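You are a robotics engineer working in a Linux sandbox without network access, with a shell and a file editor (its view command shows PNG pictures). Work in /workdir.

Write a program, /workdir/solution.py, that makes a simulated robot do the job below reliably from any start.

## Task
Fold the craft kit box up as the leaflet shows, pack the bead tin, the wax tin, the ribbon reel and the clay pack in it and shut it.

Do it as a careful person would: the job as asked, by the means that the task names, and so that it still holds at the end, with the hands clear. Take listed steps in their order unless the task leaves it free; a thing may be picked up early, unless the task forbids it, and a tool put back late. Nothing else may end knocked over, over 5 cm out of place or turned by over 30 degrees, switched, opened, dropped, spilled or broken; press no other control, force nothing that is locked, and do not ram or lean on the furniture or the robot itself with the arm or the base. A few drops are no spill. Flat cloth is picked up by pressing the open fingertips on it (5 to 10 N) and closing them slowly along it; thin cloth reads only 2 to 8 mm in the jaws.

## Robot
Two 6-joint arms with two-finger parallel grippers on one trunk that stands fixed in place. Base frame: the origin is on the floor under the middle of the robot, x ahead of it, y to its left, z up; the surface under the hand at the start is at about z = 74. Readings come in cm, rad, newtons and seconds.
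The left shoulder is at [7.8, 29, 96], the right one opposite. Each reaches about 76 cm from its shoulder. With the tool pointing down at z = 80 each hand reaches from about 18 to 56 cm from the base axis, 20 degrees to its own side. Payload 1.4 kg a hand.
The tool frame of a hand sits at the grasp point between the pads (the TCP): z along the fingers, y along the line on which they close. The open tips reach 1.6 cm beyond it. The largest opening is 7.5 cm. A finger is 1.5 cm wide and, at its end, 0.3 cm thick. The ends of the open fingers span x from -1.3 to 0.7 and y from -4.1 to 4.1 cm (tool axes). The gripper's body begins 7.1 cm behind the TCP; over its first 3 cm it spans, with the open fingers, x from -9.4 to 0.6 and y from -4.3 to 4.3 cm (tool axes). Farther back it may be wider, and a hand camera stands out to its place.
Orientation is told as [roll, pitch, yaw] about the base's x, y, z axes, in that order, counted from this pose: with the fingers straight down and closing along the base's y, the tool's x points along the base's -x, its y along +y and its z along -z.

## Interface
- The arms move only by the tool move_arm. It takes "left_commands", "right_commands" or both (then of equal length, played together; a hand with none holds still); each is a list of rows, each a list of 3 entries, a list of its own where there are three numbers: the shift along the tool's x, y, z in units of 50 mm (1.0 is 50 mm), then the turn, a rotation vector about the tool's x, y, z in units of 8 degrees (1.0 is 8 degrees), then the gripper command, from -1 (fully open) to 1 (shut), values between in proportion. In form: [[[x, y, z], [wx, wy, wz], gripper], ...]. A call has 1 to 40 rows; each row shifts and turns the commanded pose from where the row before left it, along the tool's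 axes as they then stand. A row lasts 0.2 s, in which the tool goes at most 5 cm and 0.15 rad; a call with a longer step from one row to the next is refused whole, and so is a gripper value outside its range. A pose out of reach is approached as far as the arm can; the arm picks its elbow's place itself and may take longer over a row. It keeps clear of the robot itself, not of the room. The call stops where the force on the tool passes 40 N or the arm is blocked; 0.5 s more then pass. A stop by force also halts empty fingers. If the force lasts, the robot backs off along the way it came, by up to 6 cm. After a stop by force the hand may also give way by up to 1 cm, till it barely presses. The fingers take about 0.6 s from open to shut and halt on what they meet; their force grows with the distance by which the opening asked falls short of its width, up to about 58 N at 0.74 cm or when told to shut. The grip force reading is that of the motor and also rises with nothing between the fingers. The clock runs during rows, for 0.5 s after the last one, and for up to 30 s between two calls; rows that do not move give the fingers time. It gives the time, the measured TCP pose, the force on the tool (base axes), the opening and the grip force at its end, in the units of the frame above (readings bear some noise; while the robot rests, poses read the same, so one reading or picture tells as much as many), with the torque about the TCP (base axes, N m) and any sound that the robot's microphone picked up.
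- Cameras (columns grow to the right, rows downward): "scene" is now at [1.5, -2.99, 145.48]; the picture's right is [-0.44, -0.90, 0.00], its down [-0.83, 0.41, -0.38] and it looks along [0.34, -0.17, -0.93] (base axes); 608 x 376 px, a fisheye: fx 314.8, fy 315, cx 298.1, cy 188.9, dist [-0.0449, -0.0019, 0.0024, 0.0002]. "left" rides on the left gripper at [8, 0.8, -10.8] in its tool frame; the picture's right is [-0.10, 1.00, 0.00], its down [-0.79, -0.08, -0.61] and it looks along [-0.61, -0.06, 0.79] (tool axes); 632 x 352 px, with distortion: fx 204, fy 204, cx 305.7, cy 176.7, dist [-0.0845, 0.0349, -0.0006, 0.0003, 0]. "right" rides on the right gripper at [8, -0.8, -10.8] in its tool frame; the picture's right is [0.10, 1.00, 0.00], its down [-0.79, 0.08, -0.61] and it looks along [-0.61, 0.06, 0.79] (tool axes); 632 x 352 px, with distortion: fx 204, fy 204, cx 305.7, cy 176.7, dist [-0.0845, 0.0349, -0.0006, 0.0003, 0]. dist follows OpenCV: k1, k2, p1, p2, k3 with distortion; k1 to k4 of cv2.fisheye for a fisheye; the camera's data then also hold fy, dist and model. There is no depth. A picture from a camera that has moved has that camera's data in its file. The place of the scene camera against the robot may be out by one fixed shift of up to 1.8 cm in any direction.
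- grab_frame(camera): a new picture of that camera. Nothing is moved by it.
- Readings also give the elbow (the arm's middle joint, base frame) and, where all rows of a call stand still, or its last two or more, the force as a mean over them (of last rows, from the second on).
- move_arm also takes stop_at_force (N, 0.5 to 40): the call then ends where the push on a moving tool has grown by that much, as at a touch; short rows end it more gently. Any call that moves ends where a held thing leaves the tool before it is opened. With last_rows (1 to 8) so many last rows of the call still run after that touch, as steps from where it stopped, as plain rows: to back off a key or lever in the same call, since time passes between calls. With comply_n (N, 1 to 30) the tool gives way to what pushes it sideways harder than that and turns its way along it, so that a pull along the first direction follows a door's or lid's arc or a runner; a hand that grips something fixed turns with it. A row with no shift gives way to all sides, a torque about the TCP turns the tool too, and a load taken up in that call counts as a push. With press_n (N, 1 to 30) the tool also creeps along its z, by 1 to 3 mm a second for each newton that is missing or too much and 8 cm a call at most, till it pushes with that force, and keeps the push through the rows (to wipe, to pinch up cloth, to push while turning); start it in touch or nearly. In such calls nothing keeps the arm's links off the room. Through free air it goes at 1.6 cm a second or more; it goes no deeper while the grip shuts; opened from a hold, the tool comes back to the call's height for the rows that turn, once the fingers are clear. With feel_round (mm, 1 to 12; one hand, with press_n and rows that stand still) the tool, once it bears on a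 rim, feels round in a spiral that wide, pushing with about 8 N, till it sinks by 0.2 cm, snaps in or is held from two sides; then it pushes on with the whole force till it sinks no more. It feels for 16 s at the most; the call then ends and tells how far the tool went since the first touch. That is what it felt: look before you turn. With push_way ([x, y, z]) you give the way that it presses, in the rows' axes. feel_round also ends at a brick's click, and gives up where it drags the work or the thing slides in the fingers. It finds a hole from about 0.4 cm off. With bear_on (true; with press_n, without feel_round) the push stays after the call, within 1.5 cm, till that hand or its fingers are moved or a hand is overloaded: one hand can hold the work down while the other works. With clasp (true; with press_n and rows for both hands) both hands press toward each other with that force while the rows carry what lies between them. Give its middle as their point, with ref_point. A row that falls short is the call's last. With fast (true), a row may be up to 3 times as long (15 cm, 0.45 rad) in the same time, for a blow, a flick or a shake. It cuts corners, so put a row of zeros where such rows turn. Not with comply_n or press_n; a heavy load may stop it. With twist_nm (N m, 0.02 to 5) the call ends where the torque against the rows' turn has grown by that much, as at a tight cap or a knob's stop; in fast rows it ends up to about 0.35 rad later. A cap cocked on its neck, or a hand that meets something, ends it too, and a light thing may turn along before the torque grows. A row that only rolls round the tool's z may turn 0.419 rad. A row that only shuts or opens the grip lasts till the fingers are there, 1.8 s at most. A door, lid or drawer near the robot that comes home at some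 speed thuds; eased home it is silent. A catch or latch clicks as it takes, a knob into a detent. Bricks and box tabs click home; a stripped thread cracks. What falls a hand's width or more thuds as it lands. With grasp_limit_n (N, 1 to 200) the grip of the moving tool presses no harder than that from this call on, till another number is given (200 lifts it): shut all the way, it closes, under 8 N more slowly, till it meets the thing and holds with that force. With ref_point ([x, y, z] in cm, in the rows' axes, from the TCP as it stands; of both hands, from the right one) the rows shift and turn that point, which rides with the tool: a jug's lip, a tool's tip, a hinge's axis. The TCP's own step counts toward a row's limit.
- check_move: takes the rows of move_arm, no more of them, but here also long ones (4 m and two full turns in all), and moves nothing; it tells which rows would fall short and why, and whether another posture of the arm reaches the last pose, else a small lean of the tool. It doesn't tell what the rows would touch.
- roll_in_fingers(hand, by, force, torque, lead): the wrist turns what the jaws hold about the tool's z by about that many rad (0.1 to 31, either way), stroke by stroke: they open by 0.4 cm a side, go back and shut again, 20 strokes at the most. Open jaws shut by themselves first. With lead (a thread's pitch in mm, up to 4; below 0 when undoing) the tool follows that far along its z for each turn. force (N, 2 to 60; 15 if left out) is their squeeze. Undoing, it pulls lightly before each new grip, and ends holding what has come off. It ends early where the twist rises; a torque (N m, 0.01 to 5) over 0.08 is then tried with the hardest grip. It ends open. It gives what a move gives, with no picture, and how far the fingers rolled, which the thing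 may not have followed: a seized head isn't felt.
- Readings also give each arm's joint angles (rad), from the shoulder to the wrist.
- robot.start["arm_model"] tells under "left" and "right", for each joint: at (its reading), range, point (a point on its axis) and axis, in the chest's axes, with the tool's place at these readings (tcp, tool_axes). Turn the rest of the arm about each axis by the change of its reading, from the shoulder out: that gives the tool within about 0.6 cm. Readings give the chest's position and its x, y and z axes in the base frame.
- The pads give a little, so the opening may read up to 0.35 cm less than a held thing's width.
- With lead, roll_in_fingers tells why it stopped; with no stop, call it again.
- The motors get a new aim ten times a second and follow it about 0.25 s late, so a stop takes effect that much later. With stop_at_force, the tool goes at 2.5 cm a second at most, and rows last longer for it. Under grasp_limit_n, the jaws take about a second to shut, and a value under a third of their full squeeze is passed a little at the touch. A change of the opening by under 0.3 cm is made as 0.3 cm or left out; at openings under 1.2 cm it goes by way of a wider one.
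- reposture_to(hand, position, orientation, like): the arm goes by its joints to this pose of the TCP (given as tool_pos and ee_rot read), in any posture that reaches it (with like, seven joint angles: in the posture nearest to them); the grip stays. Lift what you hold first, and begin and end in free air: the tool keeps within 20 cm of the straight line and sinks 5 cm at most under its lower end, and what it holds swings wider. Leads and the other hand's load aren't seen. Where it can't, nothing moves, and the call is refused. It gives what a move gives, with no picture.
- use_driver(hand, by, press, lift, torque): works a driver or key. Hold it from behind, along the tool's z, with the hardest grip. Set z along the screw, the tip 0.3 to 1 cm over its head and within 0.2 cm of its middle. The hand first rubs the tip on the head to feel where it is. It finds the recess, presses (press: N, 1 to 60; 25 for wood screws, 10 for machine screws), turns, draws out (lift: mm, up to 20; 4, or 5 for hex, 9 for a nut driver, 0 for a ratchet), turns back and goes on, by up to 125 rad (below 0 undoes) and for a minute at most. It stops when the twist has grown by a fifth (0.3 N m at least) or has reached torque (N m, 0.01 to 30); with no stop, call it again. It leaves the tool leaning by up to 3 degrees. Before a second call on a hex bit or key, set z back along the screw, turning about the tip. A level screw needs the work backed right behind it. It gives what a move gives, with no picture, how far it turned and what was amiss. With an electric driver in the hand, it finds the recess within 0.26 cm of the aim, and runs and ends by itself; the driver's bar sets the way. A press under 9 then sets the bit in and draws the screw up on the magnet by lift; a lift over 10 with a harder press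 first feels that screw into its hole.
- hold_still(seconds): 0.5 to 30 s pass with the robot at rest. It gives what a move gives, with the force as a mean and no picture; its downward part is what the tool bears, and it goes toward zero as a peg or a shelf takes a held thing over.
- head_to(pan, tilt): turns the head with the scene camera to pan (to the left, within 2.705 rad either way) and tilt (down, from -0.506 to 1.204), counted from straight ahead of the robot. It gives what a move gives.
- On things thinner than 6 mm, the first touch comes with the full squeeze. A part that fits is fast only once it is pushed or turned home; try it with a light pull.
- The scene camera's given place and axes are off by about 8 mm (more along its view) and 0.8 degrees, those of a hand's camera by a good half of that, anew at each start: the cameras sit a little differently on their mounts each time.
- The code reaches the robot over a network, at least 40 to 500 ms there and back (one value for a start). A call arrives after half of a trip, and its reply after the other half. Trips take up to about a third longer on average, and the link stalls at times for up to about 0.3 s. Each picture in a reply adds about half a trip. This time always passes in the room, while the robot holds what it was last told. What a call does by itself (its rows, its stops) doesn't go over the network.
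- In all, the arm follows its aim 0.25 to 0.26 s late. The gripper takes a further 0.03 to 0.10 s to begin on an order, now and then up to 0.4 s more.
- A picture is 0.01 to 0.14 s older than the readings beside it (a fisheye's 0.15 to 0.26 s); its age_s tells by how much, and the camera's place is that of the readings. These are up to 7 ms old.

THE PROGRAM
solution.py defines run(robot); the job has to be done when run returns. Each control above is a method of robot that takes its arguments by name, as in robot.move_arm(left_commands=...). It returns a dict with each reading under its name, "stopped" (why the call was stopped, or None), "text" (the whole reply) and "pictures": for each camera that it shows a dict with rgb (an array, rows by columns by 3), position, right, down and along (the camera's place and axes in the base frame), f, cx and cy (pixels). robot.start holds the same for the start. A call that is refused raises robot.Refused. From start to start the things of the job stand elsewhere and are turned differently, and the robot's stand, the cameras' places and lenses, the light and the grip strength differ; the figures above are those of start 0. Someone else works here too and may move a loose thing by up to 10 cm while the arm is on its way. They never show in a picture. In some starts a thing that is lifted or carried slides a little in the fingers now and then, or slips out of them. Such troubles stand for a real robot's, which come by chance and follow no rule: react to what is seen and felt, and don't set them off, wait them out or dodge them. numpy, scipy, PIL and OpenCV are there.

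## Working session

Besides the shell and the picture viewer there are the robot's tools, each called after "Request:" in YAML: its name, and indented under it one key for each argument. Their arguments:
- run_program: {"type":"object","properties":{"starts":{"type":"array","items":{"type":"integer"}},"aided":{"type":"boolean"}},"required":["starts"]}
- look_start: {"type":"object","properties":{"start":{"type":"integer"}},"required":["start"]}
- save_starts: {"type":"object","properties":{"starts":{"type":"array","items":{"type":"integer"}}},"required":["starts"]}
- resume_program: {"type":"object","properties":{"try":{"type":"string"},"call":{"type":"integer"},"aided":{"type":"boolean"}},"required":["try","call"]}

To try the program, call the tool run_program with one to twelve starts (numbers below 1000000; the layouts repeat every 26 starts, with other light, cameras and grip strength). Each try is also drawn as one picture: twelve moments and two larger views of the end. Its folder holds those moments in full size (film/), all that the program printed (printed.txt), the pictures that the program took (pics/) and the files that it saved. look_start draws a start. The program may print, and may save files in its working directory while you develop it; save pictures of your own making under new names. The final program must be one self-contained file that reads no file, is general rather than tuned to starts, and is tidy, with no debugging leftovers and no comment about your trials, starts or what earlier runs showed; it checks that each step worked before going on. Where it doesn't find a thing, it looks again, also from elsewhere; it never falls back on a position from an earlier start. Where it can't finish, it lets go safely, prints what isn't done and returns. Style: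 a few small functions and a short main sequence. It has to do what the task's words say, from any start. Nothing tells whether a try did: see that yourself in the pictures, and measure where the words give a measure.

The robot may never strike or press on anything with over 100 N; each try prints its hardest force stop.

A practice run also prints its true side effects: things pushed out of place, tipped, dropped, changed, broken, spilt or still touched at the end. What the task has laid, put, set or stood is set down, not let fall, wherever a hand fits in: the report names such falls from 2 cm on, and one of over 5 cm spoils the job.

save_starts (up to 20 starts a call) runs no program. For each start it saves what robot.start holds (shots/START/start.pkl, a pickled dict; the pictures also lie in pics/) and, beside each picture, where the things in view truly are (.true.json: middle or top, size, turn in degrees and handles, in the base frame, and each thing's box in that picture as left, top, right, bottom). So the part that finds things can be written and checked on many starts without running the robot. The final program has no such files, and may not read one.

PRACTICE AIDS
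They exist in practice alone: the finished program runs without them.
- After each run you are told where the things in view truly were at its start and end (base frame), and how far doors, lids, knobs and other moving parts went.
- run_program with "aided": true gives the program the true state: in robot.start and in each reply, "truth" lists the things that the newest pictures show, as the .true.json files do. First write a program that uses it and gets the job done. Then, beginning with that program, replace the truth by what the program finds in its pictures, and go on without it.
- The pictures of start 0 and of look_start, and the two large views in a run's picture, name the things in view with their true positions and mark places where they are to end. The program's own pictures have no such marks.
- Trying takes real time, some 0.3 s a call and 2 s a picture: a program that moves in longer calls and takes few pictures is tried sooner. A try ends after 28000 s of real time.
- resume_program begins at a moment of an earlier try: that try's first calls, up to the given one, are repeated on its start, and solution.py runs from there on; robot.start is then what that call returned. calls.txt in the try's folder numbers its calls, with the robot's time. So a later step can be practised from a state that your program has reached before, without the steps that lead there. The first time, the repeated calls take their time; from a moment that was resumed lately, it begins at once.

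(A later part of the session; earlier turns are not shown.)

```bash
cd /workdir; cat dev/p3_vision.py
```

```text
# ---------------------------------------------------------------- seeing

FINGER_ENDS = np.array([[0.68, -3.93, 1.6], [0.68, 3.93, 1.6]])
UNKNOWNS = ['x', 'y', 'yaw', 'tilt', *PANELS]
CAMERAS = {name: slice(len(UNKNOWNS) + 9 * i, len(UNKNOWNS) + 9 * i + 9) for i, name in enumerate(('scene', 'left', 'right'))}


class View:
    """A picture, the axes about which its camera may be turned amiss, and the balls of the arms that hide things in it."""

    def __init__(self, camera, picture, pivots, axes, balls):
        self.camera, self.picture, self.pivots, self.turns, self.balls = camera, picture, pivots, axes, balls
        self.rgb = picture['rgb'].astype(np.float32)
        logs = np.log(cv2.GaussianBlur(self.rgb, (0, 0), 0.7) + 25)
        pink = logs[..., 0] + logs[..., 2] - 2 * logs[..., 1]
        black, white = (cv2.morphologyEx(mask.astype(np.uint8), cv2.MORPH_OPEN, np.ones((4, 4)))
                        for mask in ((self.rgb.max(-1) < 75) & (pink < 0.15), self.rgb.min(-1) > 243))
        self.maps = np.dstack([np.clip(pink, -0.2, 0.4), logs.mean(-1), 1 - cv2.dilate(black, np.ones((5, 5))), 1 - white]).astype(np.float32)
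        self.correct(np.zeros(9))

    def correct(self, error):
        """Sets the camera's pose from its errors: six turns in degrees and a shift."""
        self.eye, self.axes = self.picture['position'], np.array([self.picture[k] for k in ('right', 'down', 'along')]).T
        for pivot, R in zip(self.pivots[::-1], Rotation.from_rotvec(self.turns * np.radians(error[:6, None])).as_matrix()[::-1]):
            self.eye, self.axes = pivot + R @ (self.eye - pivot), R @ self.axes
        self.eye = self.eye + error[6:]
        return self

    def pixels(self, points):
        x, y, z = np.moveaxis((points - self.eye) @ self.axes, -1, 0)
        r, k = np.hypot(x, y) + 1e-9, self.picture['dist']
        if self.picture['model'] == 'radial':
            a = np.minimum(r / np.maximum(z, 1e-3), 3)
            bent = a * (1 + a * a * (k[0] + a * a * k[1]))
        else:
            a = np.arctan2(r, z)
            bent = a * np.polyval([*k[::-1], 1], a * a)
        return np.stack([self.picture['f'] * bent * x / r + self.picture['cx'], self.picture['fy'] * bent * y / r + self.picture['cy']], -1)

    def sample(self, points, maps):
        return cv2.remap(maps, self.pixels(points).astype(np.float32), None, cv2.INTER_LINEAR)

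    def clear(self, points):
        """Which points neither an arm nor the arms' mount hides."""
        rays, far = unit(points - self.eye), np.linalg.norm(points - self.eye, axis=-1)
        ahead = np.clip(rays @ (self.balls - self.eye).T, 0, far[:, None])
        gaps = np.linalg.norm(self.eye + ahead[..., None] * rays[:, None] - self.balls, axis=-1)
        radii = np.tile(RADII, 2) + 0.4
        behind = self.eye[0] + rays[:, 0] * (MOUNT[1] - self.eye[2]) / np.minimum(rays[:, 2], -1e-3) < MOUNT[0]
        return (gaps > radii)[:, np.linalg.norm(self.balls - self.eye, axis=-1) > 7.5].all(1) & ~(behind & (self.eye[2] > MOUNT[1]))

    def unhidden(self, *things):
        """1 in the pixels that show neither an arm nor one of these sets of points."""
        mask = np.ones(self.rgb.shape[:2], np.float32)
        sizes = self.picture['f'] * (np.tile(RADII, 2) + 1.2) / np.linalg.norm(self.balls - self.eye, axis=-1)
        for (x, y), size in zip(self.pixels(self.balls).astype(int).tolist(), sizes):
            if size < 65:
                cv2.circle(mask, (x, y), int(size), 0, -1)
        for points in things:
            cv2.fillConvexPoly(mask, cv2.convexHull(self.pixels(points).astype(np.int32)), 0)
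        return mask

    def pinkness(self, white=0.0):
        """Above 0 on the card, below 0 on bright things of other colours, 0 where the picture tells nothing."""
        pink, lit, tinted = (self.maps[..., i] for i in (0, 2, 3))
        return np.tanh((pink - float(np.median(pink[lit * tinted > 0])) - 0.1) / 0.1) * lit * tinted + white * (1 - tinted)


def finger_ends(view, p, R):
    """The pixels of the ends of the open fingers, where both stand out against a bright ground."""
    found = []
    for x, y in np.round(view.pixels(p + FINGER_ENDS @ R.T)).astype(int):
        patch = cv2.resize(view.rgb[y - 22:y + 30, x - 24:x + 24, 0], None, fx=4, fy=4, interpolation=cv2.INTER_CUBIC)
        dark, bright = np.percentile(patch[-30:], 10), np.percentile(patch[:100], 30)
        _, labels, stats, _ = cv2.connectedComponentsWithStats((patch < 0.55 * dark + 0.45 * bright).astype(np.uint8))
        if bright < dark + 40 or len(stats) < 2:
            return None
        rows, columns = np.nonzero(labels == 1 + stats[1:, 4].argmax())
        top = rows < rows.min() + 8
        if rows.min() < 16 or np.ptp(columns[top]) > 32:
            return None
        found.append(vec(x - 24, y - 22) + (vec(columns[top].mean(), rows.min()) - 1.5) / 4)
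    return np.array(found)


def locate(layers, inside, outside, ranges, steps, allowed=lambda poses: True):
    """The x, y and yaw within the ranges at which a pattern stands out most, and by how much.

    layers are (view, map) pairs; the maps are to be high at the points inside and low at those outside."""
    points = np.vstack([inside, outside])
    weights = np.concatenate([np.full(len(inside), 1 / len(inside)), np.full(len(outside), -1 / len(outside))])

    def score(poses):
        placed = points @ turn(2, -poses[:, 2]) + np.pad(poses[:, None, :2], ((0, 0), (0, 0), (0, 1)))
        return sum(view.sample(placed, image) for view, image in layers) @ weights * allowed(poses)

    poses = np.array(list(product(*(np.arange(low, high + 1e-6, step) for (low, high), step in zip(ranges, steps)))))
    around = np.array(list(product((-1, 0, 1), repeat=3))) * np.multiply(steps, np.ptp(ranges, axis=1) > 0)
    for shrink in (2, 4, 8, 16, 32):
        scores = np.concatenate([score(part) for part in np.array_split(poses, len(poses) // 2000 + 1)])
        best = poses[np.argsort(-scores)[:12]]
        poses = np.unique((best[:, None] + around / shrink).reshape(-1, 3), axis=0)
    return best[0], scores.max()


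def first_hits(frames, eye, rays):
    """The panel that each ray meets first (or -1), and how far off."""
    depth = np.full((len(PANELS), len(rays)), np.inf)
    for n, (R, t, (_, _, _, outline)) in enumerate(zip(*frames, PANELS.values())):
        start, way = (eye - t) @ R, rays @ R
        far = (np.sign(start[2]) * CARD / 2 - start[2]) / (way[:, 2] + 1e-9)
        corners = np.array(outline)
        edges, to = np.roll(corners, -1, 0) - corners, (start[:2] + far[:, None] * way[:, :2])[:, None] - corners
        sides = edges[:, 0] * to[..., 1] - edges[:, 1] * to[..., 0]
        depth[n] = np.where(((sides > 0).all(1) | (sides < 0).all(1)) & (far > 0), far, np.inf)
    return np.where(np.isfinite(depth.min(0)), depth.argmin(0), -1), depth.min(0)


def seen_edges(frames, view):
    """The edge points in view: place, a pixel's step out of the panel, panel, and whether the background lies beyond."""
    points, along, panel = EDGES
    R, t = frames[0][panel], frames[1][panel]
    normal = R[..., 2] * np.sign(np.sum((view.eye - t) * R[..., 2], -1))[:, None]
    outward = apply(R, points - MIDDLES[panel])
    points = apply(R, points) + t + normal * CARD / 2
    ray, far = unit(points - view.eye), np.linalg.norm(points - view.eye, axis=-1)
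    out = unit(np.cross(ray, apply(R, along)))
    out *= np.sign(np.sum(out * outward, -1))[:, None]
    inner, _ = first_hits(frames, view.eye, unit(points - 0.06 * out - view.eye))
    outer, beyond = first_hits(frames, view.eye, unit(points + 0.45 * out - view.eye))
    flush = (np.abs(np.sum(frames[0][outer][..., 2] * normal, -1)) > 0.93) & (beyond < far + 1.2)
    keep = (inner == panel) & ((outer < 0) | ~flush & (beyond > far - 0.6)) & view.clear(points)
    return points[keep], out[keep] * far[keep, None] / view.picture['f'], panel[keep], outer[keep] < 0


def edge_offsets(view, points, out, rim, scale):
    """How many pixels farther out the picture shows each edge, how sure and how sharp that is, and whether it can tell."""
    reach = int(2 * scale.max()) + 1
    offsets = np.arange(-reach - 1, reach + 2.0)
    profile = np.moveaxis(view.sample(points[:, None] + out[:, None] * np.arange(-reach - 1, reach + 4.0)[:, None], view.maps), -1, 0)
    (pink, light, lit), tinted = profile[:3, :, :-2], profile[3, :, 4:]
    usual = np.interp(light[:, 1:-1], (5.25, 5.55), (0.2, 0.08))
    fade, shade = np.tanh(np.maximum(pink[:, :-2] - pink[:, 2:], 0) / usual), np.abs(light[:, :-2] - light[:, 2:])
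    strength = np.where(rim[:, None], fade, 0.5 * np.tanh(fade + 3 * shade))
    known, offsets = lit[:, :-2] * lit[:, 2:] * tinted, offsets[1:-1]
    weights = strength ** 2 * known * np.exp(-0.5 * (offsets / scale[:, None]) ** 2)
    total = weights.sum(1) + 1e-6
    miss = weights @ offsets / total
    return miss, total / (total + 0.1), np.sum(weights * (offsets - miss[:, None]) ** 2, 1) / total, known[:, reach]


Fit = namedtuple('Fit', 'support share box errors doubt')


def fit(start, errors, doubt, view):
    """Moves the box, its creases and the camera onto the picture's edges, each as far as the doubt about it allows."""
    box, change, prior, own = start, np.zeros(len(doubt)), np.linalg.inv(doubt), CAMERAS[view.camera]
    least = np.full(len(doubt), -np.inf)
    least[4:len(UNKNOWNS)] = [-(30 if 'ear' in panel else 2) - angle for panel, angle in start.angles.items()]
    for narrowing in (1.6, 1.6, 1.1, 0.8, 0.55, 0.4, 0.28, 0.2, 0.12, 0.06, 0):
        R, t = frames = box.frames()
        points, out, panel, rim = seen_edges(frames, view.correct((errors + change)[own]))
        if len(points) < 10:
            return Fit(0, 0, start, errors, doubt)
        pull = out / np.sum(out ** 2, -1)[:, None]
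        spin = lambda axis, about: np.radians(np.sum(np.cross(axis, points[:, None] - about) * pull[:, None], -1))
        J = np.zeros((len(points), len(doubt)))
        J[:, :len(UNKNOWNS)] = np.hstack([pull[:, :2], spin(Z, vec(box.x, box.y, 0)), spin(box.R[:, 1], box.world(vec(7.65, 0, 0))),
                                          spin(apply(R, HINGES[:, 1]), apply(R, HINGES[:, 0]) + t) * MOVED_BY[panel]])
        J[:, own] = -np.hstack([spin(view.turns, view.pivots), pull])
        scale = np.clip(narrowing * np.sqrt(np.sum(J @ doubt * J, 1)), 1.5, 24)
        miss, sure, blur, known = edge_offsets(view, points, out, rim, scale)
        weight = trust = sure * np.where(rim, 1, np.clip((10 - scale) / 6, 0, 1)) / (2 + blur + 0.3 * scale ** 2) / 2
        for _ in range(3):
            H = J.T @ (J * weight[:, None]) + prior
            step = np.linalg.solve(H, J.T @ (weight * miss) - prior @ change)
            weight = trust / (1 + ((miss - J @ step) / (0.5 * scale + 0.5)) ** 2)
        change = np.maximum(change + step, least)
        box = start.changed(dict(zip(UNKNOWNS, change)))
    pixels = view.pixels(points)
    crowd = np.exp(-np.sum((pixels[:, None] - pixels) ** 2, -1) / 18).sum(1)
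    support = known / crowd @ (sure - np.where(rim, 0.45, 0.3)) - 0.25 * change @ prior @ change
    return Fit(support, known @ (sure > 0.5) / max(known.sum(), 30), box, errors + change, np.linalg.inv(H))


class Sight:
    """What is believed of the box and of the errors of the arms and the cameras, with the doubt about it all."""

    def __init__(self, rig):
        self.rig, self.box, self.guesses, self.fingers = rig, Box(0, 0, 0), ({},), {'left': [], 'right': []}
        joints = [0.8, 1.1, 1.1, 1.8, 1.6, 3, 0.3, 0.3, 0.3]
        self.doubt = np.diag(np.square([0.1] * len(UNKNOWNS) + [0.8, 0.8, 0.8, 0.01, 0.01, 0.01, 1, 1, 1] + joints * 2))
        self.errors = np.zeros(len(self.doubt))

    def view(self, camera):
        picture = self.rig.picture(camera)
        balls = np.vstack([arm.balls()[0] for arm in self.rig.arms])
        if camera == 'scene':
            view = View(camera, picture, np.tile(picture['position'], (6, 1)), np.tile(np.eye(3), (2, 1)), balls)
        else:
            arm = getattr(self.rig, camera)
            view = View(camera, picture, *forward(arm.side, inverse(arm.side, *arm.reading()))[2:], balls)
            self.remount(view, arm)
        return view.correct(self.errors[CAMERAS[camera]])

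    def remount(self, view, arm):
        """Shifts a hand camera on its mount so that it sees the fingers' ends where they are."""
        (p, R), seen = arm.reading(), self.fingers[arm.name]
        ends = finger_ends(view, p, R) if arm.width() > OPEN - 0.06 else None
        if ends is not None:
            seen.append(ends)
        if seen:
            shift = least_squares(lambda m: (view.pixels(p + (FINGER_ENDS - m) @ R.T) - np.median(seen, 0)).ravel(), np.zeros(3)).x
            view.picture = {**view.picture, 'position': view.picture['position'] + R @ shift}

    def expect(self, box=None, guesses=({},), place=0.0, **doubts):
        """Sets what the next look starts from: guesses at the angles, and more doubt about the place (cm) and the named angles."""
        doubts = {'x': place, 'y': place, 'yaw': 4 * place, **{k.replace('_', ' '): d for k, d in doubts.items()}}
        self.box, self.guesses = box or self.box, guesses
        self.doubt = self.doubt + np.diag(np.square([doubts.get(name, 0) for name in UNKNOWNS] + [0] * 27))

    def follow(self, box, views):
        """Fits a guess to one view after the other: the support for it, the views that agree, and the belief that results."""
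        support, seen, errors, doubt = 0, 0, self.errors, self.doubt
        for view in views:
            drift = np.zeros(len(doubt))
            drift[CAMERAS[view.camera]] = (view.camera != 'scene') * vec(0.03, 0.03, 0.03, 0.2, 0.2, 0.2, 0.12, 0.12, 0.12)
            found = fit(box, errors, doubt + np.diag(drift ** 2), view)
            support += found.support
            if found.share > 0.55:
                seen, (box, errors, doubt) = seen + 1, found[2:]
        return support, seen, (box, errors, doubt)

    def update(self, views):
        """Takes the guess that the views support most; tells whether the box was seen."""
        _, seen, belief = max((self.follow(self.box.folded(**guess), views) for guess in self.guesses), key=lambda option: option[0])
        if seen:
            (self.box, self.errors, self.doubt), self.guesses = belief, ({},)
        for arm in self.rig.arms:
            error = self.errors[CAMERAS[arm.name]]
            arm.offsets, arm.shift = np.radians(error[:6]), error[6:]
        for view in views:
            view.correct(self.errors[CAMERAS[view.camera]])
        return seen > 0

    def search(self, scene, *views):
        """Looks for the box, folded as it is believed to be, all over the table."""
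        shape = self.box.moved()
        points, out, _, rim = seen_edges(shape.frames(), Overhead(scene.picture))
        points, out = points[rim][::4], unit(out[rim][::4])
        (x, y, yaw), _ = locate([(scene, scene.pinkness())], np.vstack([points - 1.2 * out, points - 3.5 * out]), points + 1.5 * out,
                                [(18, 62), (-10, 38), (-120, 130)], (2, 2, 10))
        self.expect(shape.moved(x, y, yaw), self.guesses, place=1)
        return self.update([scene, *views])


class Overhead:
    """A view from far above."""

    def __init__(self, picture):
        self.eye, self.picture, self.clear = vec(0, 0, 900), picture, lambda points: True
```

```bash
cd /workdir; cat dev/p4_planning.py
```

```text
# ---------------------------------------------------------------- the room and the planner

# How far each point of the box's rim may lie beyond the table's edge.
OVERHANG = 2.5 + np.maximum(-7.65 - EDGES[0][::SPARSE, 0], 0)


def square(half, z):
    return np.array([(s * half, t * half, z) for s, t in ((1, 1), (1, -1), (-1, -1), (-1, 1))])


def put(place, points):
    return points @ turn(2, place[2]).T + vec(*place[:2], 0)


def within(place, points):
    return (points - vec(*place[:2], TABLE)) @ turn(2, place[2])


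def find_tray(view):
    """The tray is a dark square with the bright table all round it."""
    ring = lambda half: np.array([a + (b - a) * t for a, b in zip(square(half, TABLE + 0.5), np.roll(square(half, TABLE + 0.5), 1, 0))
                                  for t in np.arange(0, 1, 0.2)])
    light = view.maps[..., 1]
    dark = np.clip(float(np.percentile(light, 70)) - 0.25 - light, -0.25, 0.25) * view.unhidden()
    place, contrast = locate([(view, dark)], ring(9.3), ring(11.7), [(25, 75), (-42, 20), (0, 89)], (1.5, 1.5, 9))
    return place if contrast > 0.22 else None


def find_leaflet(views, blank):
    """The leaflet leans back and bears rows of pink drawings."""
    face = lambda spots: np.array([(0.45 * up - 9.65, left, TABLE + 0.89 * up) for left, up in spots])
    drawings = [*product((-15.6, -5.2, 5.2, 15.6), (14.5, 23)), *product((-12, -9, 9, 12), (4, 7))]
    paper = [*product((-20.3, -10.4, 0, 10.4, 20.3), (14.5, 23)), *product((-19, -4, 0, 4, 19), (3, 8)), *product((-15.6, -5.2, 5.2, 15.6), (10.2, 19))]
    layers = [(view, np.maximum(view.pinkness(white=-1), -0.5) * view.unhidden(blank.rim())) for view in views]
    beside = lambda poses: (np.abs((blank.rim()[::2] - poses[:, None]) @ turn(2, poses[:, 2]))[..., :2] > (8, 19.5)).any(-1).all(-1)
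    place, contrast = locate(layers, face(drawings), face(paper), [(5, 70), (40, 70), (-30, 70)], (2, 2, 5), beside)
    return place if contrast > 0.3 else None


def find_table(view, blank):
    """How far the bright table is seen to go from the blank towards the robot."""
    points = blank.origin + turn(2, np.arange(100, 281, 5))[:, None, :, 0] * np.arange(8, 40, 0.5)[:, None]
    light, seen = view.sample(points, view.maps[..., 1]), view.clear(points.reshape(-1, 3)).reshape(len(points), -1)
    bright = (light > np.percentile(light[seen], 50) - 0.33) & seen
    return points[np.arange(len(points)), np.maximum(np.cumprod(bright, 1).sum(1) - 4, 0)]


class Room:
    """What the hands and the box have to keep clear of, and the part of the table that is sure to be there."""

    def __init__(self, tray, leaflet, table):
        self.tray, self.leaflet = tray, leaflet
        corners = put(tray, square(10.5, 0))
        known = np.vstack([corners, put(leaflet, square(1, 0) * (9.6, 21, 0)), table])
        hull = ConvexHull(np.vstack([known, known + turn(2, leaflet[2]) @ vec(20, 0, 0)])[:, :2])
        self.table, self.wall = hull.equations, min(corners[:, 1].min() - 3, -39)

    def clearance(self, points, tray=True):
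        """How far points are from where they must not be."""
        x, y, z = np.moveaxis(points, -1, 0)
        mount = np.hypot(np.maximum(x - MOUNT[0], 0), np.maximum(np.abs(z - MOUNT[1] + 2) - 2, 0)) - 3
        a, b, c = np.moveaxis(within(self.leaflet, points), -1, 0)
        leaflet = np.max([0.89 * (-9.65 - a) + 0.45 * c, a - 11, np.abs(b) - 21, c - 26.5], 0) - 2.5
        a, b, c = np.moveaxis(np.abs(within(self.tray, points)), -1, 0)
        supplies = np.max([a - 10.5, b - 10.5, c - 2.2], 0) - 1
        return np.min([mount, leaflet, y - self.wall] + [supplies] * tray, 0)

    def strain(self, rim):
        """How badly a box with this rim is placed: too near to something, or far over the table's edge."""
        beyond = (rim[..., :2] @ self.table[:, :2].T + self.table[:, 2]).max(-1)
        return np.maximum(-self.clearance(rim).min(-1), 0) + np.where(rim[..., 2] < TABLE + 1, beyond - OVERHANG, 0).max(-1, initial=0)


def carried(way, box, goal):
    return way._replace(at=goal.world(box.local(way.at)), R=goal.R @ box.R.T @ way.R, force=goal.R @ box.R.T @ way.force)


class Plan(namedtuple('Plan', 'cost arm ways notes balls')):
    """One hand's ways for a box at the origin."""

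    def at(self, box):
        return [carried(way, Box(0, 0, 0), Box(box.x, box.y, box.yaw)) for way in self.ways]


class Moves:
    """The alternatives for one hand's part in a step: (cost, ways, notes) for a box at the origin."""

    def __init__(self, options, avoid=None, tray=True):
        costs, self.ways, self.notes = zip(*options)
        self.at, self.R, self.off, self.width, self.force = (np.array([[way[i] for way in ways] for ways in self.ways]) for i in range(5))
        balls = hand_balls(self.at - apply(self.R, self.off), self.R, self.width)
        low = (balls[..., 2] - HAND[:, 3] - TABLE)[..., HAND[:, 3] > 0.9].min((1, 2))
        self.costs, self.tray = costs + 15 * np.maximum(1.5 - low, 0), tray
        if avoid:
            self.costs += 30 * np.maximum(0.5 - (avoid(balls) - HAND[:, 3]).min((1, 2)), 0)

    def reach(self, arm, places, ways=slice(None)):
        """The joint angles and aims for each place of the box and each alternative, and the cost with the joints' ranges."""
        R, shift = turn(2, places[:, 2])[:, None, None], places[:, None, None] * (1, 1, 0)
        at, R, off, force = apply(R, self.at[:, ways]) + shift, R @ self.R[:, ways], self.off[:, ways], apply(R, self.force[:, ways])
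        q, aim = loaded(arm.side, at, R, off, force) if self.force.any() else [inverse(arm.side, at - apply(R, off), R)] * 2
        spare = np.minimum(slack(q), slack(aim)).min(2)
        return q, aim, self.costs + 300 * np.maximum(0.2 - spare, 0) + 1000 * (spare < 0.03)

    def estimate(self, arm, places):
        """Roughly the least cost at each of many places, going only by how the shoulder sees the box."""
        x, y = (places[:, :2] - (6, 30 * arm.side)).T
        seen, index = np.unique(np.round([np.hypot(x, y) / 3, (places[:, 2] - np.degrees(np.arctan2(y, x))) / 15]), axis=1, return_inverse=True)
        ahead = np.stack([6 + 3 * seen[0], np.full_like(seen[0], 30 * arm.side), 15 * seen[1]], -1)
        return np.concatenate([self.reach(arm, part, slice(1, None, 2))[2].min(1) for part in np.array_split(ahead, 8) if len(part)])[index.ravel()]

    def plans(self, arm, boxes, room, count=6):
        """The best few for an arm in this room, if the box is at any of these places."""
        q, aim, costs = self.reach(arm, np.array([(box.x, box.y, box.yaw) for box in boxes]))
        likely = np.argsort(costs.max(0))[:10 * count]
        balls = arm_balls(arm.side, np.concatenate([aim, q])[:, likely], self.width[likely])
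        lead = np.linalg.norm(balls[:len(boxes), ..., FINGER_BALL, :] - balls[len(boxes):, ..., FINGER_BALL, :], axis=-1).max((0, 2))
        costs = costs.max(0)[likely] + 20 * np.maximum((RADII - room.clearance(balls, self.tray)).max((0, 2, 3)), 0) + 10 * np.maximum(lead - LEAD, 0)
        return [Plan(costs[i], arm, self.ways[likely[i]], self.notes[likely[i]], balls[[-1, len(boxes) - 1], i]) for i in np.argsort(costs)[:count]]

    def best(self, arms, boxes, room):
        return min((self.plans(arm, boxes, room)[0] for arm in arms), key=lambda plan: plan.cost)


def share_out(rig, room, box, parts, helper=None):
    """The cheapest plans for one hand's parts of a step, after that for the other hand's help if any, and their cost."""
    options = []
    for arm in rig.arms:
        ranked, other = [part.plans(arm, [box], room) for part in parts], rig.other(arm)
        idle = Plan(0, other, None, None, arm_balls(other.side, other.solve(other.home)[None, None], OPEN))
        for aid in helper.plans(other, [box], room) if helper else [idle]:
            crowded = lambda plan: plan._replace(cost=plan.cost + 15 * max(2.5 - apart(plan.balls, aid.balls[:, -1:]), 0))
            plans = [aid] * bool(helper) + [min(map(crowded, choice), key=lambda plan: plan.cost) for choice in ranked]
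            options.append((sum(plan.cost for plan in plans), plans))
    return min(options, key=lambda option: option[0])


def blend(a, b, t):
    return a.moved(a.x + (b.x - a.x) * t, a.y + (b.y - a.y) * t, a.yaw + (b.yaw - a.yaw) * t)


def upright(box):
    return [s for s, side in SIDES.items() if box.angles[side] > 60]


def places(room, box, shapes=()):
    """Places to which the box could be slid, and what that costs; shapes are what it is to be folded into there."""
    turns = np.arange(-80, 81, 10) if upright(box) else np.zeros(1)
    grid = np.array(list(product(np.arange(19, 59, 3.0), np.arange(-9, 34, 3.0), box.yaw + turns)))
    now = vec(box.x, box.y, box.yaw)
    costs = np.linalg.norm((grid - now) * (0.25, 0.25, 0.08), axis=1)
    costs += 6 + 99 * (costs < 0.6)
    for t, shape in [(1, box), (0.3, box), (0.6, box)] + [(1, shape) for shape in shapes]:
        there = now + (grid - now) * t
        strain = room.strain(shape.moved().rim() @ turn(2, -there[:, 2]) + there[:, None] * (1, 1, 0))
        costs += 20 * np.maximum(strain - (t < 1) * room.strain(box.rim()), 0)
        grid, costs = grid[costs < 60], costs[costs < 60]
    return grid, costs


def pose(pitch=0, roll=0, yaw=0, heading=0):
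    """The turn of a tool that points down, is spun by yaw, then rolled and pitched forward along a heading."""
    return turn(2, heading) @ turn(1, -pitch) @ turn(0, roll) @ turn(2, yaw)


def lifted(way, z):
    return way._replace(at=vec(*way.at[:2], max(way.at[2], TABLE + z)), force=np.zeros(3))


def wall_grip(box, s, u, pitch, flip, roll, push, then):
    """Ways from above a side wall to a pinch on it, on to where the box may then be taken, and to pushing it down."""
    R, leaning = turn(0, -s * roll) @ pose(pitch, yaw=flip), box.folded(**{SIDES[s]: 90 - roll})
    top, at = box.on(SIDES[s], u, s * 13.45), leaning.on(SIDES[s], u, s * 10.95)
    return [box.way(top + 3.5 * R[:, 2], R, 4), box.way(top - R[:, 2], R, 4), box.way(at, R, 3),
            *(there.way(at, R, 0) for there in (box, *then)), box.way(at, R, 0, (0, 0, -push))]


def wall_grips(box, sides, spots=(-2, 2), rolls=(5,), push=0, then=()):
    options = [(abs(pitch) / 10 + abs(roll - 5) / 5, wall_grip(box, s, u, pitch, flip, roll, push, then), s)
               for s, u, flip, pitch, roll in product(sides, spots, (0, 180), range(-45, 46, 15), rolls)]
    return Moves(options, lambda balls: box.distance(balls, [panel for panel in WALLS if 'side' not in panel and box.angles[panel] > 30] + ['base']))


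def handles(box):
    """Ways to get hold of the box in order to slide it: pinching a side that stands, or else pressing on the flat blank."""
    if upright(box):
        return wall_grips(box, upright(box))
    return Moves([(pitch / 10, [box.way(vec(u, 0, z), pose(pitch, heading=heading), 6, (0, 0, -push)) for z, push in ((8, 0), (1.2, 0), (0.3, 9))], None)
                  for u, heading, pitch in product((-2.5, 2.5, 18), range(-180, 180, 20), (0, 15, 30))])


class Job:
    """The robot with what it knows of the box and the room."""

    def __init__(self, robot):
        self.rig = Rig(robot)
        self.sight, self.room = Sight(self.rig), None

    @property
    def box(self):
        return self.sight.box

    def survey(self):
        """Finds the blank, the tray and the leaflet."""
        self.rig.call('head_to', pan=0.8, tilt=1.0)
        views = [self.sight.view('left'), self.sight.view('scene')]
        for pan, out in ((0.15, 28), (0.3, 22), (0.0, 31)):
            for arm in self.rig.arms:
                arm.anchor()
                arm.go(lifted(arm.way, 20), arm.home._replace(at=vec(29, out * arm.side, TABLE + 24)), step=3)
            self.rig.call('head_to', pan=pan, tilt=1.1)
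            scene = self.sight.view('scene')
            views.append(self.sight.view('left'))
            if self.sight.search(scene, views[-1]) and (tray := find_tray(scene)) is not None:
                views = [view.correct(self.sight.errors[CAMERAS[view.camera]]) for view in views + [scene]]
                if (leaflet := find_leaflet(views, self.box)) is not None:
                    self.room = Room(tray, leaflet, find_table(scene, self.box))
                    return
        raise Failed('the blank, the tray or the leaflet was not found')

    def look(self, *arms, scene=True):
        """Brings the belief up to date; where no camera finds the box as expected, looks for it all over the table."""
        hands = [self.sight.view(arm.name) for arm in arms or self.busy()]
        whole = [self.sight.view('scene')] if scene else []
        if not self.sight.update(hands + whole) and not self.sight.search(*whole or [self.sight.view('scene')], *hands):
            raise Halted('the box is not seen')

    def busy(self):
        return [arm for arm in self.rig.arms if np.linalg.norm(arm.way.at - arm.home.at) > 2]

    def withdraw(self):
        """Lets go and takes the hands up and away."""
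        for _ in range(4):
            try:
                for arm in self.rig.arms:
                    arm.anchor()
                for arm in self.busy():
                    arm.grip(max(arm.width(), 4))
                    arm.go(lifted(arm.way, 12), step=2)
                for arm in self.busy():
                    self.park(arm)
                return
            except Halted:
                continue

    def complete(self, what, done, work, tries):
        """Works and looks till the box is as it should be."""
        for _ in range(tries):
            try:
                if self.sight.guesses != ({},):
                    self.look()
                if done():
                    return
                work()
                self.look()
            except Halted:
                self.withdraw()
                self.sight.expect(guesses=(*self.sight.guesses, {}), place=1.5)
        if not done():
            raise Failed(what)

    def travel(self, arm, goal, step=4.5):
        """Takes a hand to a way by its joints, as low over the box and the room as is safe."""
        other = self.rig.other(arm)
        fixed = other.balls()[:, None]

        def route(z, back):
            stops = [arm.here(goal), lifted(arm.here(goal), z), lifted(goal, z), goal]
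            if back:
                stops.insert(2, goal._replace(at=vec(30, 20 * arm.side, TABLE + z), R=pose(10, heading=-20 * arm.side) @ DOWN))
            q = np.array([arm.solve(way) for way in stops])
            return np.vstack([np.linspace(a, b, int(np.abs(b - a).max() / 0.1) + 2)[1:] for a, b in zip(q, q[1:])])

        def risk(q):
            balls = arm_balls(arm.side, q, max(goal.width, arm.way.width)) + arm.shift
            near = np.maximum(RADII - np.minimum(self.room.clearance(balls), self.box.distance(balls) - 1.2), 0).max(1)
            return near.sum() + max(2.5 - apart(balls, fixed), 0) * 10 + 100 * np.maximum(0.02 - slack(q), 0).sum() + 0.03 * len(q)

        q = min((route(z, back) for z in (0, 9, 13, 18, 24) for back in (False, True)[:1 + (z > 9)]), key=risk)
        p, R = forward(arm.side, q)[:2]
        arm.go(*(goal._replace(at=p[i] + arm.shift + R[i] @ goal.off, R=R[i]) for i in range(len(q))), step=step)

    def park(self, arm):
        if arm in self.busy():
            self.travel(arm, arm.home._replace(width=arm.way.width))

    def approach(self, plan, alone=True):
        """Brings a hand to its plan's first way and looks at the box from there; gives the ways for where the box is."""
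        if alone:
            self.park(self.rig.other(plan.arm))
        for _ in range(3):
            before = self.box
            self.travel(plan.arm, plan.at(before)[0])
            self.sight.expect(place=0.15)
            self.look(plan.arm, scene=False)
            if np.abs(self.box.rim() - before.rim()).max() < 2.5:
                break
        return plan.at(self.box)

    def take(self, plan):
        """Gets hold of the box; a side that is pinched comes to stand as the jaws do."""
        *ways, last = self.approach(plan)
        plan.arm.go(*ways[:4], step=1.5, still=2 * (last.width == 0), grasp_limit_n=200)
        if last.width == 0:
            self.sight.expect(self.box.folded(**{SIDES[plan.notes]: 82}), **{SIDES[plan.notes]: 5})
            if plan.arm.width() > 1.5:
                raise Halted('the pinch has missed')
        if last.force.any():
            plan.arm.go(last)

    def let_go(self, arm):
        free = arm.way._replace(force=np.zeros(3))
        opened = free._replace(width=max(free.width, 3))
        arm.go(free, opened, opened, opened, opened._replace(at=free.at - 6 * free.R[:, 2]), step=1.5)

    def slide(self, plan, goal):
        self.take(plan)
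        start, held = self.box, plan.arm.way
        drag = 0.5 * np.linalg.norm(held.force) * unit(goal.origin - start.origin)
        self.sight.expect(goal, place=1.5)
        plan.arm.go(*(carried(held, start, blend(start, goal, t))._replace(force=held.force + drag) for t in np.linspace(0, 1, 7)), step=1.3)
        self.let_go(plan.arm)
        self.look()

    def better_place(self, least, parts, helper, shapes):
        """A grip and a place to slide the box to, such that the slide and the step together cost less than this."""
        box, grips, move = self.box, handles(self.box.moved()), None
        grid, costs = places(self.room, box, shapes)
        hopes = costs + np.min([sum(part.estimate(arm, grid) for part in parts) + (helper.estimate(self.rig.other(arm), grid) if helper else 0)
                                for arm in self.rig.arms], 0) if len(grid) else costs
        for _ in range(50):
            if not len(grid) or hopes.min() > least - 2:
                break
            i = hopes.argmin()
            goal = box.moved(*grid[i])
            cost = costs[i] + share_out(self.rig, self.room, goal, parts, helper)[0]
            if cost < least:
                grip = grips.best(self.rig.arms, [box, blend(box, goal, 0.5), goal], self.room)
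                cost += grip.cost / 2
                if cost < least:
                    least, move = cost, (grip, goal)
            hopes += 0.5 * np.clip(cost - hopes[i], 0, 40) * np.exp(-np.sum(((grid - grid[i]) / (5, 5, 15)) ** 2, 1))
            hopes[i] = np.inf
        return move

    def arrange(self, *parts, helper=None, shapes=()):
        """Slides the box to where these parts of a step are done best, if that is worth while; gives their plans."""
        floor = sum(part.costs.min() for part in parts + (helper,) * bool(helper))
        for attempt in range(4):
            box = self.box
            cost, plans = share_out(self.rig, self.room, box, parts, helper)
            cost += 20 * max([self.room.strain(shape.moved(box.x, box.y, box.yaw).rim()) for shape in shapes], default=0)
            if attempt == 3 or cost < floor + 8 + 8 * attempt or not (move := self.better_place(cost - 8 * attempt, parts, helper, shapes)):
                break
            self.slide(*move)
        if cost > 200:
            raise Failed('no place was found where the hands can reach the box')
        return plans
```

```bash
cd /workdir; cat dev/p5_1flaps.py dev/p5_2ears.py dev/p5_3front.py
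```

```text
# ---------------------------------------------------------------- flaps: the sides, the lid's wings and its tuck

# The middle of each flap's crease, the heading from there to its free edge, and its length.
FLAPS = {'left side': ((0, 8.65), 90, 4.8), 'right side': ((0, -8.65), -90, 4.8),
         'left wing': ((21.3, 8.2), 90, 3.9), 'right wing': ((21.3, -8.2), -90, 3.9), 'tuck': ((26.75, 0), 0, 4.05)}
PRESS = 24


class Pincer:
    """Open jaws across a crease: the inner finger pins the card, the outer one works the flap."""

    def __init__(self, box, flap, shift, flip, slant):
        (u, v), heading, self.length = FLAPS[flap]
        self.box, self.flip, self.slant, self.axes = box.tilted(0), flip, slant, turn(2, heading)
        self.crease = vec(u, v, 0) + shift * self.axes[:, 1]

    def way(self, behind, z, tilt, width, press=0.0, pull=0.0):
        """The inner finger is so far behind the crease, and the hand is tilted so that the outer finger rises."""
        R = self.axes @ turn(1, -tilt) @ turn(2, 90 * self.flip) @ turn(1, -self.slant)
        return self.box.way(self.crease + self.axes @ vec(-behind, 0, z), R, width, self.axes @ vec(-pull, 0, -press), finger(width, self.flip))

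    def behind(self, arm):
        return (self.crease - self.box.local(arm.point(finger(arm.width(), self.flip)))) @ self.axes[:, 0]


def pincers(box, flap):
    options = []
    for notes in product((0, -2, 2, -4, 4), (1, -1), range(-20, 41, 10)):
        way, near = Pincer(box, flap, *notes).way, 6.5 - FLAPS[flap][2]
        ways = [way(near, 7, -2, OPEN), way(near, 0.3, -2, OPEN, PRESS), way(near, 0.3, 40, 6, PRESS, 3), way(4.8, 0.3, 38, 2, PRESS)]
        options.append((abs(notes[0]) + abs(notes[2] - 5) * 0.3, ways, notes))
    return Moves(options)


def catch(arm, pincer, angle, press=PRESS, squeeze=16, top=40, gap=1.0, pull=4):
    """Squeezes the edge of a low flap towards its crease and tilts the hand, so that the flap comes up with it."""
    way, length, a = pincer.way, pincer.length, np.radians(angle)
    behind = min(OPEN - gap - length * np.cos(a), length + 0.3)
    arm.go(way(behind, 7, -2.3, OPEN), way(behind, 1.3, -2.3, OPEN), way(behind, 0.3, -2.3, OPEN, press), step=1.3, grasp_limit_n=200)
    arm.go(arm.way._replace(width=OPEN - gap - 1.6), step=9, still=3, grasp_limit_n=squeeze)
    behind, reach, ways = pincer.behind(arm), np.clip(arm.width() - length * np.cos(a), 0.5, 5), []
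    for tilt in np.linspace(0, top, 5)[1:]:
        t = np.radians(tilt)
        width = reach * np.cos(t) + np.sqrt(max(length ** 2 - (length * np.sin(a) + reach * np.sin(t)) ** 2, 0))
        ways.append(way(behind, 0.3, tilt, width, press, pull)._replace(width=max(width - 1.2, 0)))
    arm.go(*ways, step=0.5)
    arm.go(way(behind, 0.3, 35, 1.8, press, pull)._replace(width=0), step=0.6, still=3)
    release(arm, pincer, behind, press / 2)


def overfold(arm, pincer, flat):
    """Folds a standing flap far over, since it springs back by two fifths."""
    way, behind, press = pincer.way, 4.9, 20 if flat else PRESS
    arm.go(way(behind, 7.5, 15, OPEN), way(behind, 1.3, 15, OPEN), way(behind, 0.3, 16, OPEN, press), step=1.3, grasp_limit_n=200 if flat else 18)
    if flat:
        level = way(behind, 0.3, 0, 2.5, press)
        arm.go(way(behind, 0.3, 28, 5.5, press), way(behind, 0.3, 28, 3.6, press), way(behind, 0.3, 20, 2.6, press),
               level._replace(at=level.at + level.R @ (TIP - level.off), off=TIP), way(behind, 0.3, 25, 2.6, 0.7 * press), step=0.5)
    else:
        arm.go(way(behind, 0.3, 35, 5, press), way(behind, 0.3, 35, 2.5, press)._replace(width=0), step=0.6, still=3)
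    release(arm, pincer, behind, 0.7 * press)


def release(arm, pincer, behind, press):
    """Lets a flap spring back slowly; let go at once, it would swing past its rest."""
    way = pincer.way
    arm.go(way(behind, 0.3, 28, max(arm.width(), 2.6), press), step=1.5, grasp_limit_n=200)
    arm.go(way(behind, 0.3, 28, 4.6, press), way(behind, 0.3, 22, 6, press), way(behind, 0.3, 20, OPEN, press), step=0.3)
    arm.go(way(behind, 1, 20, OPEN), way(behind, 8, 5, OPEN), step=2)


def raise_flap(job, flap, least):
    """Folds a flap up till it stays at this angle."""
    presses = []

    def work():
        plan, = job.arrange(pincers(job.box.moved(), flap))
        job.approach(plan)
        pincer, angle = Pincer(job.box, flap, *plan.notes), job.box.angles[flap]
        job.sight.expect(guesses=[{flap: a} for a in range(0, 100, 15)], place=0.5, **{flap: 9})
        if angle < 50:
            catch(plan.arm, pincer, max(angle, 0))
        else:
            overfold(plan.arm, pincer, 'wing' in flap)
            presses.append(angle)

    job.complete(f'the {flap} is not up', lambda: job.box.angles[flap] >= least - 4 * len(presses), work, 12)


def raise_sides(job):
    for side in sorted(SIDES.values(), key=lambda side: share_out(job.rig, job.room, job.box, [pincers(job.box.moved(), side)])[0]):
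        raise_flap(job, side, 86)


# ---------------------------------------------------------------- the ears

# Each ear with its side (1 left) and its end of the box (1 back).
EARS = {'left front ear': (1, -1), 'left back ear': (1, 1), 'right back ear': (-1, 1), 'right front ear': (-1, -1)}


def leant(towards, degrees):
    return Rotation.from_rotvec(np.cross(Z, towards) * np.radians(degrees)).as_matrix()


@lru_cache
def ear_sweeps(s, e):
    """The shut fingers push an ear round by its foot; pushed higher up, it would tip its wall in and jam."""
    angles = np.radians([0, 25, 50, 75, 100, 125])
    outward = np.array([(e * np.sin(a), s * np.cos(a), 0) for a in angles])
    path = [vec(e * (7.32 + 4.2 * np.cos(a)), s * (8.9 - 4.2 * np.sin(a)), 1.7 + 0.8 * np.sin(min(a, 1.57))) for a in angles] + 0.6 * outward
    start, blade = path[0] + 2.8 * outward[0], np.array(list(product((-0.8, 3.6), (-1.25, 1.25), [3.6])))
    options = []
    for leans in ((0, 0), (15, 0), (30, 0), (15, 15), (30, 15), (30, 30)):
        leaning = np.array([leant(n, lean) for n, lean in zip(outward, np.interp(angles, (0.9, 1.8), leans))])
        for spin, (pitch, heading) in product(range(0, 360, 30), [(0, 0), *product((15, 30), range(0, 360, 60))]):
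            R = leaning @ pose(pitch, yaw=spin - heading, heading=heading)
            ahead = np.maximum(-np.einsum('aij,bj,ai->ab', R, blade, outward).min(1), 0)
            if (cost := ahead @ (18, 18, 12, 3, 1, 8) + 0.1 * (sum(leans) + pitch)) < 30:
                spots = [(start + 6 * Z, 0), (start, 0), *zip(path, range(6)), (path[4], 4), (path[3], 3), (path[3] + 6 * Z, 3)]
                options.append((cost, [Box(0, 0, 0).way(at, R[i], 0) for at, i in spots], (spin, pitch, heading, leans)))
    return Moves(options)


@lru_cache
def ear_presses(s, e):
    """The open jaws slide along the side wall and shut the ear against it, so that it springs back to a right angle."""
    outline = np.array([(x, 0, h) for h in np.arange(0, 5, 0.25) for x in (-1, 1 + h)])
    steps = [(-4, 3.6, 6.4, 8), (-4, 3.6, 6.4, 1.7), (0, 3.6, 6.4, 1.6), (2.4, 3.3, 5.6, 1.5), (3.6, 2.4, 3.4, 1.5), (4.5, 1.5, 1.9, 1.5),
             (5, 1.35, 1.5, 1.5), (3, 3, 4.6, 1.5), (-1, 3.6, 6, 1.5), (-2, 3.6, 6, 8)]
    options = []
    for flip, pitch in product((0, 180), range(-40, 41, 10)):
        edge = outline @ pose(pitch, yaw=flip).T
        lead = (-e * edge[edge[:, 2] < 3.1, 0]).max()
        options.append((4 * lead, [Box(0, 0, 0).way(vec(e * (7.32 - along + lead), s * (8.8 - inside + width / 2), z), pose(pitch, yaw=flip), width)
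                                   for along, inside, width, z in steps], (flip, pitch)))
    return Moves(options)


def push_ear(job, ear, plan, guesses):
    ways = job.approach(plan, alone=False)
    job.sight.expect(guesses=[{ear: a} for a in guesses], place=0.4, **{ear: 9, SIDES[EARS[ear][0]]: 3})
    plan.arm.go(*ways[:7], still=2 * (ways[0].width > 0), grasp_limit_n=200)
    plan.arm.go(*ways[7:])
    job.look(plan.arm)


def ear_parts(box, ear):
    s, e = EARS[ear]
    return [ear_sweeps(s, e)] * bool(box.angles[ear] <= 45) + [ear_presses(s, e)], wall_grips(box.moved(), [-s], (-3, 0, 3), (5, 20), push=12)


def fold_ear(job, ear):
    presses = []

    def work():
        parts, grips = ear_parts(job.box, ear)
        hold, *plans = job.arrange(*parts, helper=grips)
        job.take(hold)
        if job.box.angles[ear] <= 45:
            push_ear(job, ear, plans[0], range(-10, 90, 15))
        if job.box.angles[ear] > 45:
            push_ear(job, ear, plans[-1], range(40, 110, 15))
            presses.append(ear)
        job.let_go(hold.arm)
        job.sight.expect(place=0.4, **{SIDES[hold.notes]: 3})

    job.complete(f'the {ear} is not folded in', lambda: job.box.angles[ear] >= 84 - 6 * len(presses), work, 6)


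def fold_ears(job):
    ears = list(EARS)
    while ears:
        ears.sort(key=lambda ear: -share_out(job.rig, job.room, job.box, *ear_parts(job.box, ear))[0])
        fold_ear(job, ears.pop())


# ---------------------------------------------------------------- the front: wall, top and inner wall

TILT = 18
LOCKED = dict(front=90, top=80, inner=100)
# The box's tilt, the three creases, where the finger bears on the inner wall, the share of the hand's lean, its opening, its push and lift.
ROLL = [(18, -3, 5, 4, 17.7, 1, 0, 1.5, 1), (18, 12, 5, 4, 17.7, 1, 0, 1.5, 1.2), (18, 28, 5, 4, 17.7, 1, 0, 1.5, 1),
        (14, 44, 5, 4, 17.7, 1, 0, 1.5, 0.5), (9, 58, 5, 4, 17.7, 1, 0, 1.5, 0), (0, 75, 8, 5, 16.2, 1, 0, 2, 0),
        (0, 91, 10, 8, 16.4, 1, 0, 3, 0), (0, 91, 30, 8, 16.4, 1, 0, 4, 0), (0, 91, 50, 8, 16.4, 1, 3, 4, 0),
        (0, 91, 70, 8, 16.4, 1, 4.8, 4, 0), (0, 91, 88, 8, 16.4, 0.8, 4.8, 4, 0), (0, 91, 92, 28, 16.4, 0.5, 4.2, 5, 0),
        (0, 91, 92, 50, 16.3, 0.3, 3.4, 5, 0)]


class Roller:
    """Jaws across the front: one finger lifts the three panels by their edge and rolls them over the ears."""

    def __init__(self, box, flip, v, slant, lean):
        self.box, self.flip, self.v, self.slant, self.lean = box, flip, v, slant, lean

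    def hand(self, lean):
        return turn(1, -lean) @ turn(0, self.slant) @ turn(2, 90 * self.flip)

    def ways(self):
        pad = vec(-0.6, -0.8 * self.flip, -0.5)
        ways = [self.box.tilted(TILT).way(vec(-20.5, self.v, z), self.hand(self.lean + TILT), 0, off=pad) for z in (6, 0.3)]
        for tilt, front, top, inner, r, share, width, push, lift in ROLL:
            shape = self.box.tilted(tilt).folded(front=front, top=top, inner=inner)
            ways.append(shape.way(shape.on('inner', -r, self.v, -CARD / 2), self.hand(share * self.lean + tilt), width,
                                  shape.frame('inner')[0] @ vec(lift, 0, push), pad if tilt else finger(width, -self.flip)))
        return ways

    def astride(self, lean, width, z=1.8, push=0):
        return self.box.way(vec(-7.8 + width / 2, self.v, z), self.hand(lean), width, (0, 0, -push))


@lru_cache
def rollers():
    options = []
    for flip, v, slant, lean in product((1, -1), (0, -3, 3), range(-30, 41, 10), (30, 20)):
        roller = Roller(Box(0, 0, 0), flip, v, slant, lean)
        options.append((abs(v) + (30 - lean) / 2 + abs(slant - 15 * flip) / 5, roller.ways() + [roller.astride(-4, 1)], (flip, v, slant, lean)))
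    return Moves(options)


def roll_over(rig, holder, worker, roller):
    """One hand tips the box's front up, so that the other gets under the edge, and then holds the box down."""
    grip, ways, extra = holder.way._replace(force=np.zeros(3)), roller.ways(), np.zeros(3)
    held = [carried(grip, roller.box, roller.box.tilted(row[0])) for row in ROLL[:6]]
    holder.go(grip, held[0])
    worker.go(*ways[:2])
    rig.play({holder: held, worker: ways[2:8]}, step=0.7)
    holder.go(grip._replace(force=-18 * Z))
    for way in ways[8:]:
        worker.go(way._replace(force=way.force + 0.7 * extra))
        worker.insist()
        extra = worker.way.force - way.force


def lock(arm, roller):
    """Squeezes the double wall and rocks it, till the tabs ride over the floor and click into their slots."""
    arm.go(roller.astride(6, 3.4, 1.2), roller.astride(6, 2.2, 1.2))
    for lean in (12, 15, 18):
        arm.go(roller.astride(6, 1.8)._replace(width=0), still=2, grasp_limit_n=200)
        arm.go(roller.astride(lean, 1.5)._replace(width=0), step=0.5)
        arm.go(roller.astride(-4, 1.1, push=4)._replace(width=0), step=0.5)
        if arm.width() < 1.05:
            break


def right_side_wall(job, s, arm):
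    """Pinches a side upright, where the crease's friction then keeps it, so that its ears stand level."""
    plan = wall_grips(job.box.moved(), [s], (-3, 0, 3), (-4,)).best([arm], [job.box], job.room)
    if plan.cost < 100:
        job.take(plan)
        job.let_go(arm)


def fold_front(job):
    def work():
        shape = job.box.moved()
        hold, roll = job.arrange(rollers(), helper=wall_grips(shape, SIDES, (2, 3), (0,), 18, [shape.tilted(TILT)]))
        right_side_wall(job, -hold.notes, roll.arm)
        job.take(hold)
        job.approach(roll, alone=False)
        roller = Roller(job.box, *roll.notes)
        guesses = [dict(front=0, top=0, inner=0), dict(front=25, top=5, inner=5), dict(front=50, top=20, inner=5), dict(front=52, top=57, inner=36), LOCKED]
        job.sight.expect(guesses=guesses, place=1, front=8, top=10, inner=10)
        roll_over(job.rig, hold.arm, roll.arm, roller)
        lock(roll.arm, roller)
        job.let_go(roll.arm)
        job.let_go(hold.arm)

    job.complete('the front wall is not locked', lambda: job.box.angles['front'] > 80, work, 1)
```

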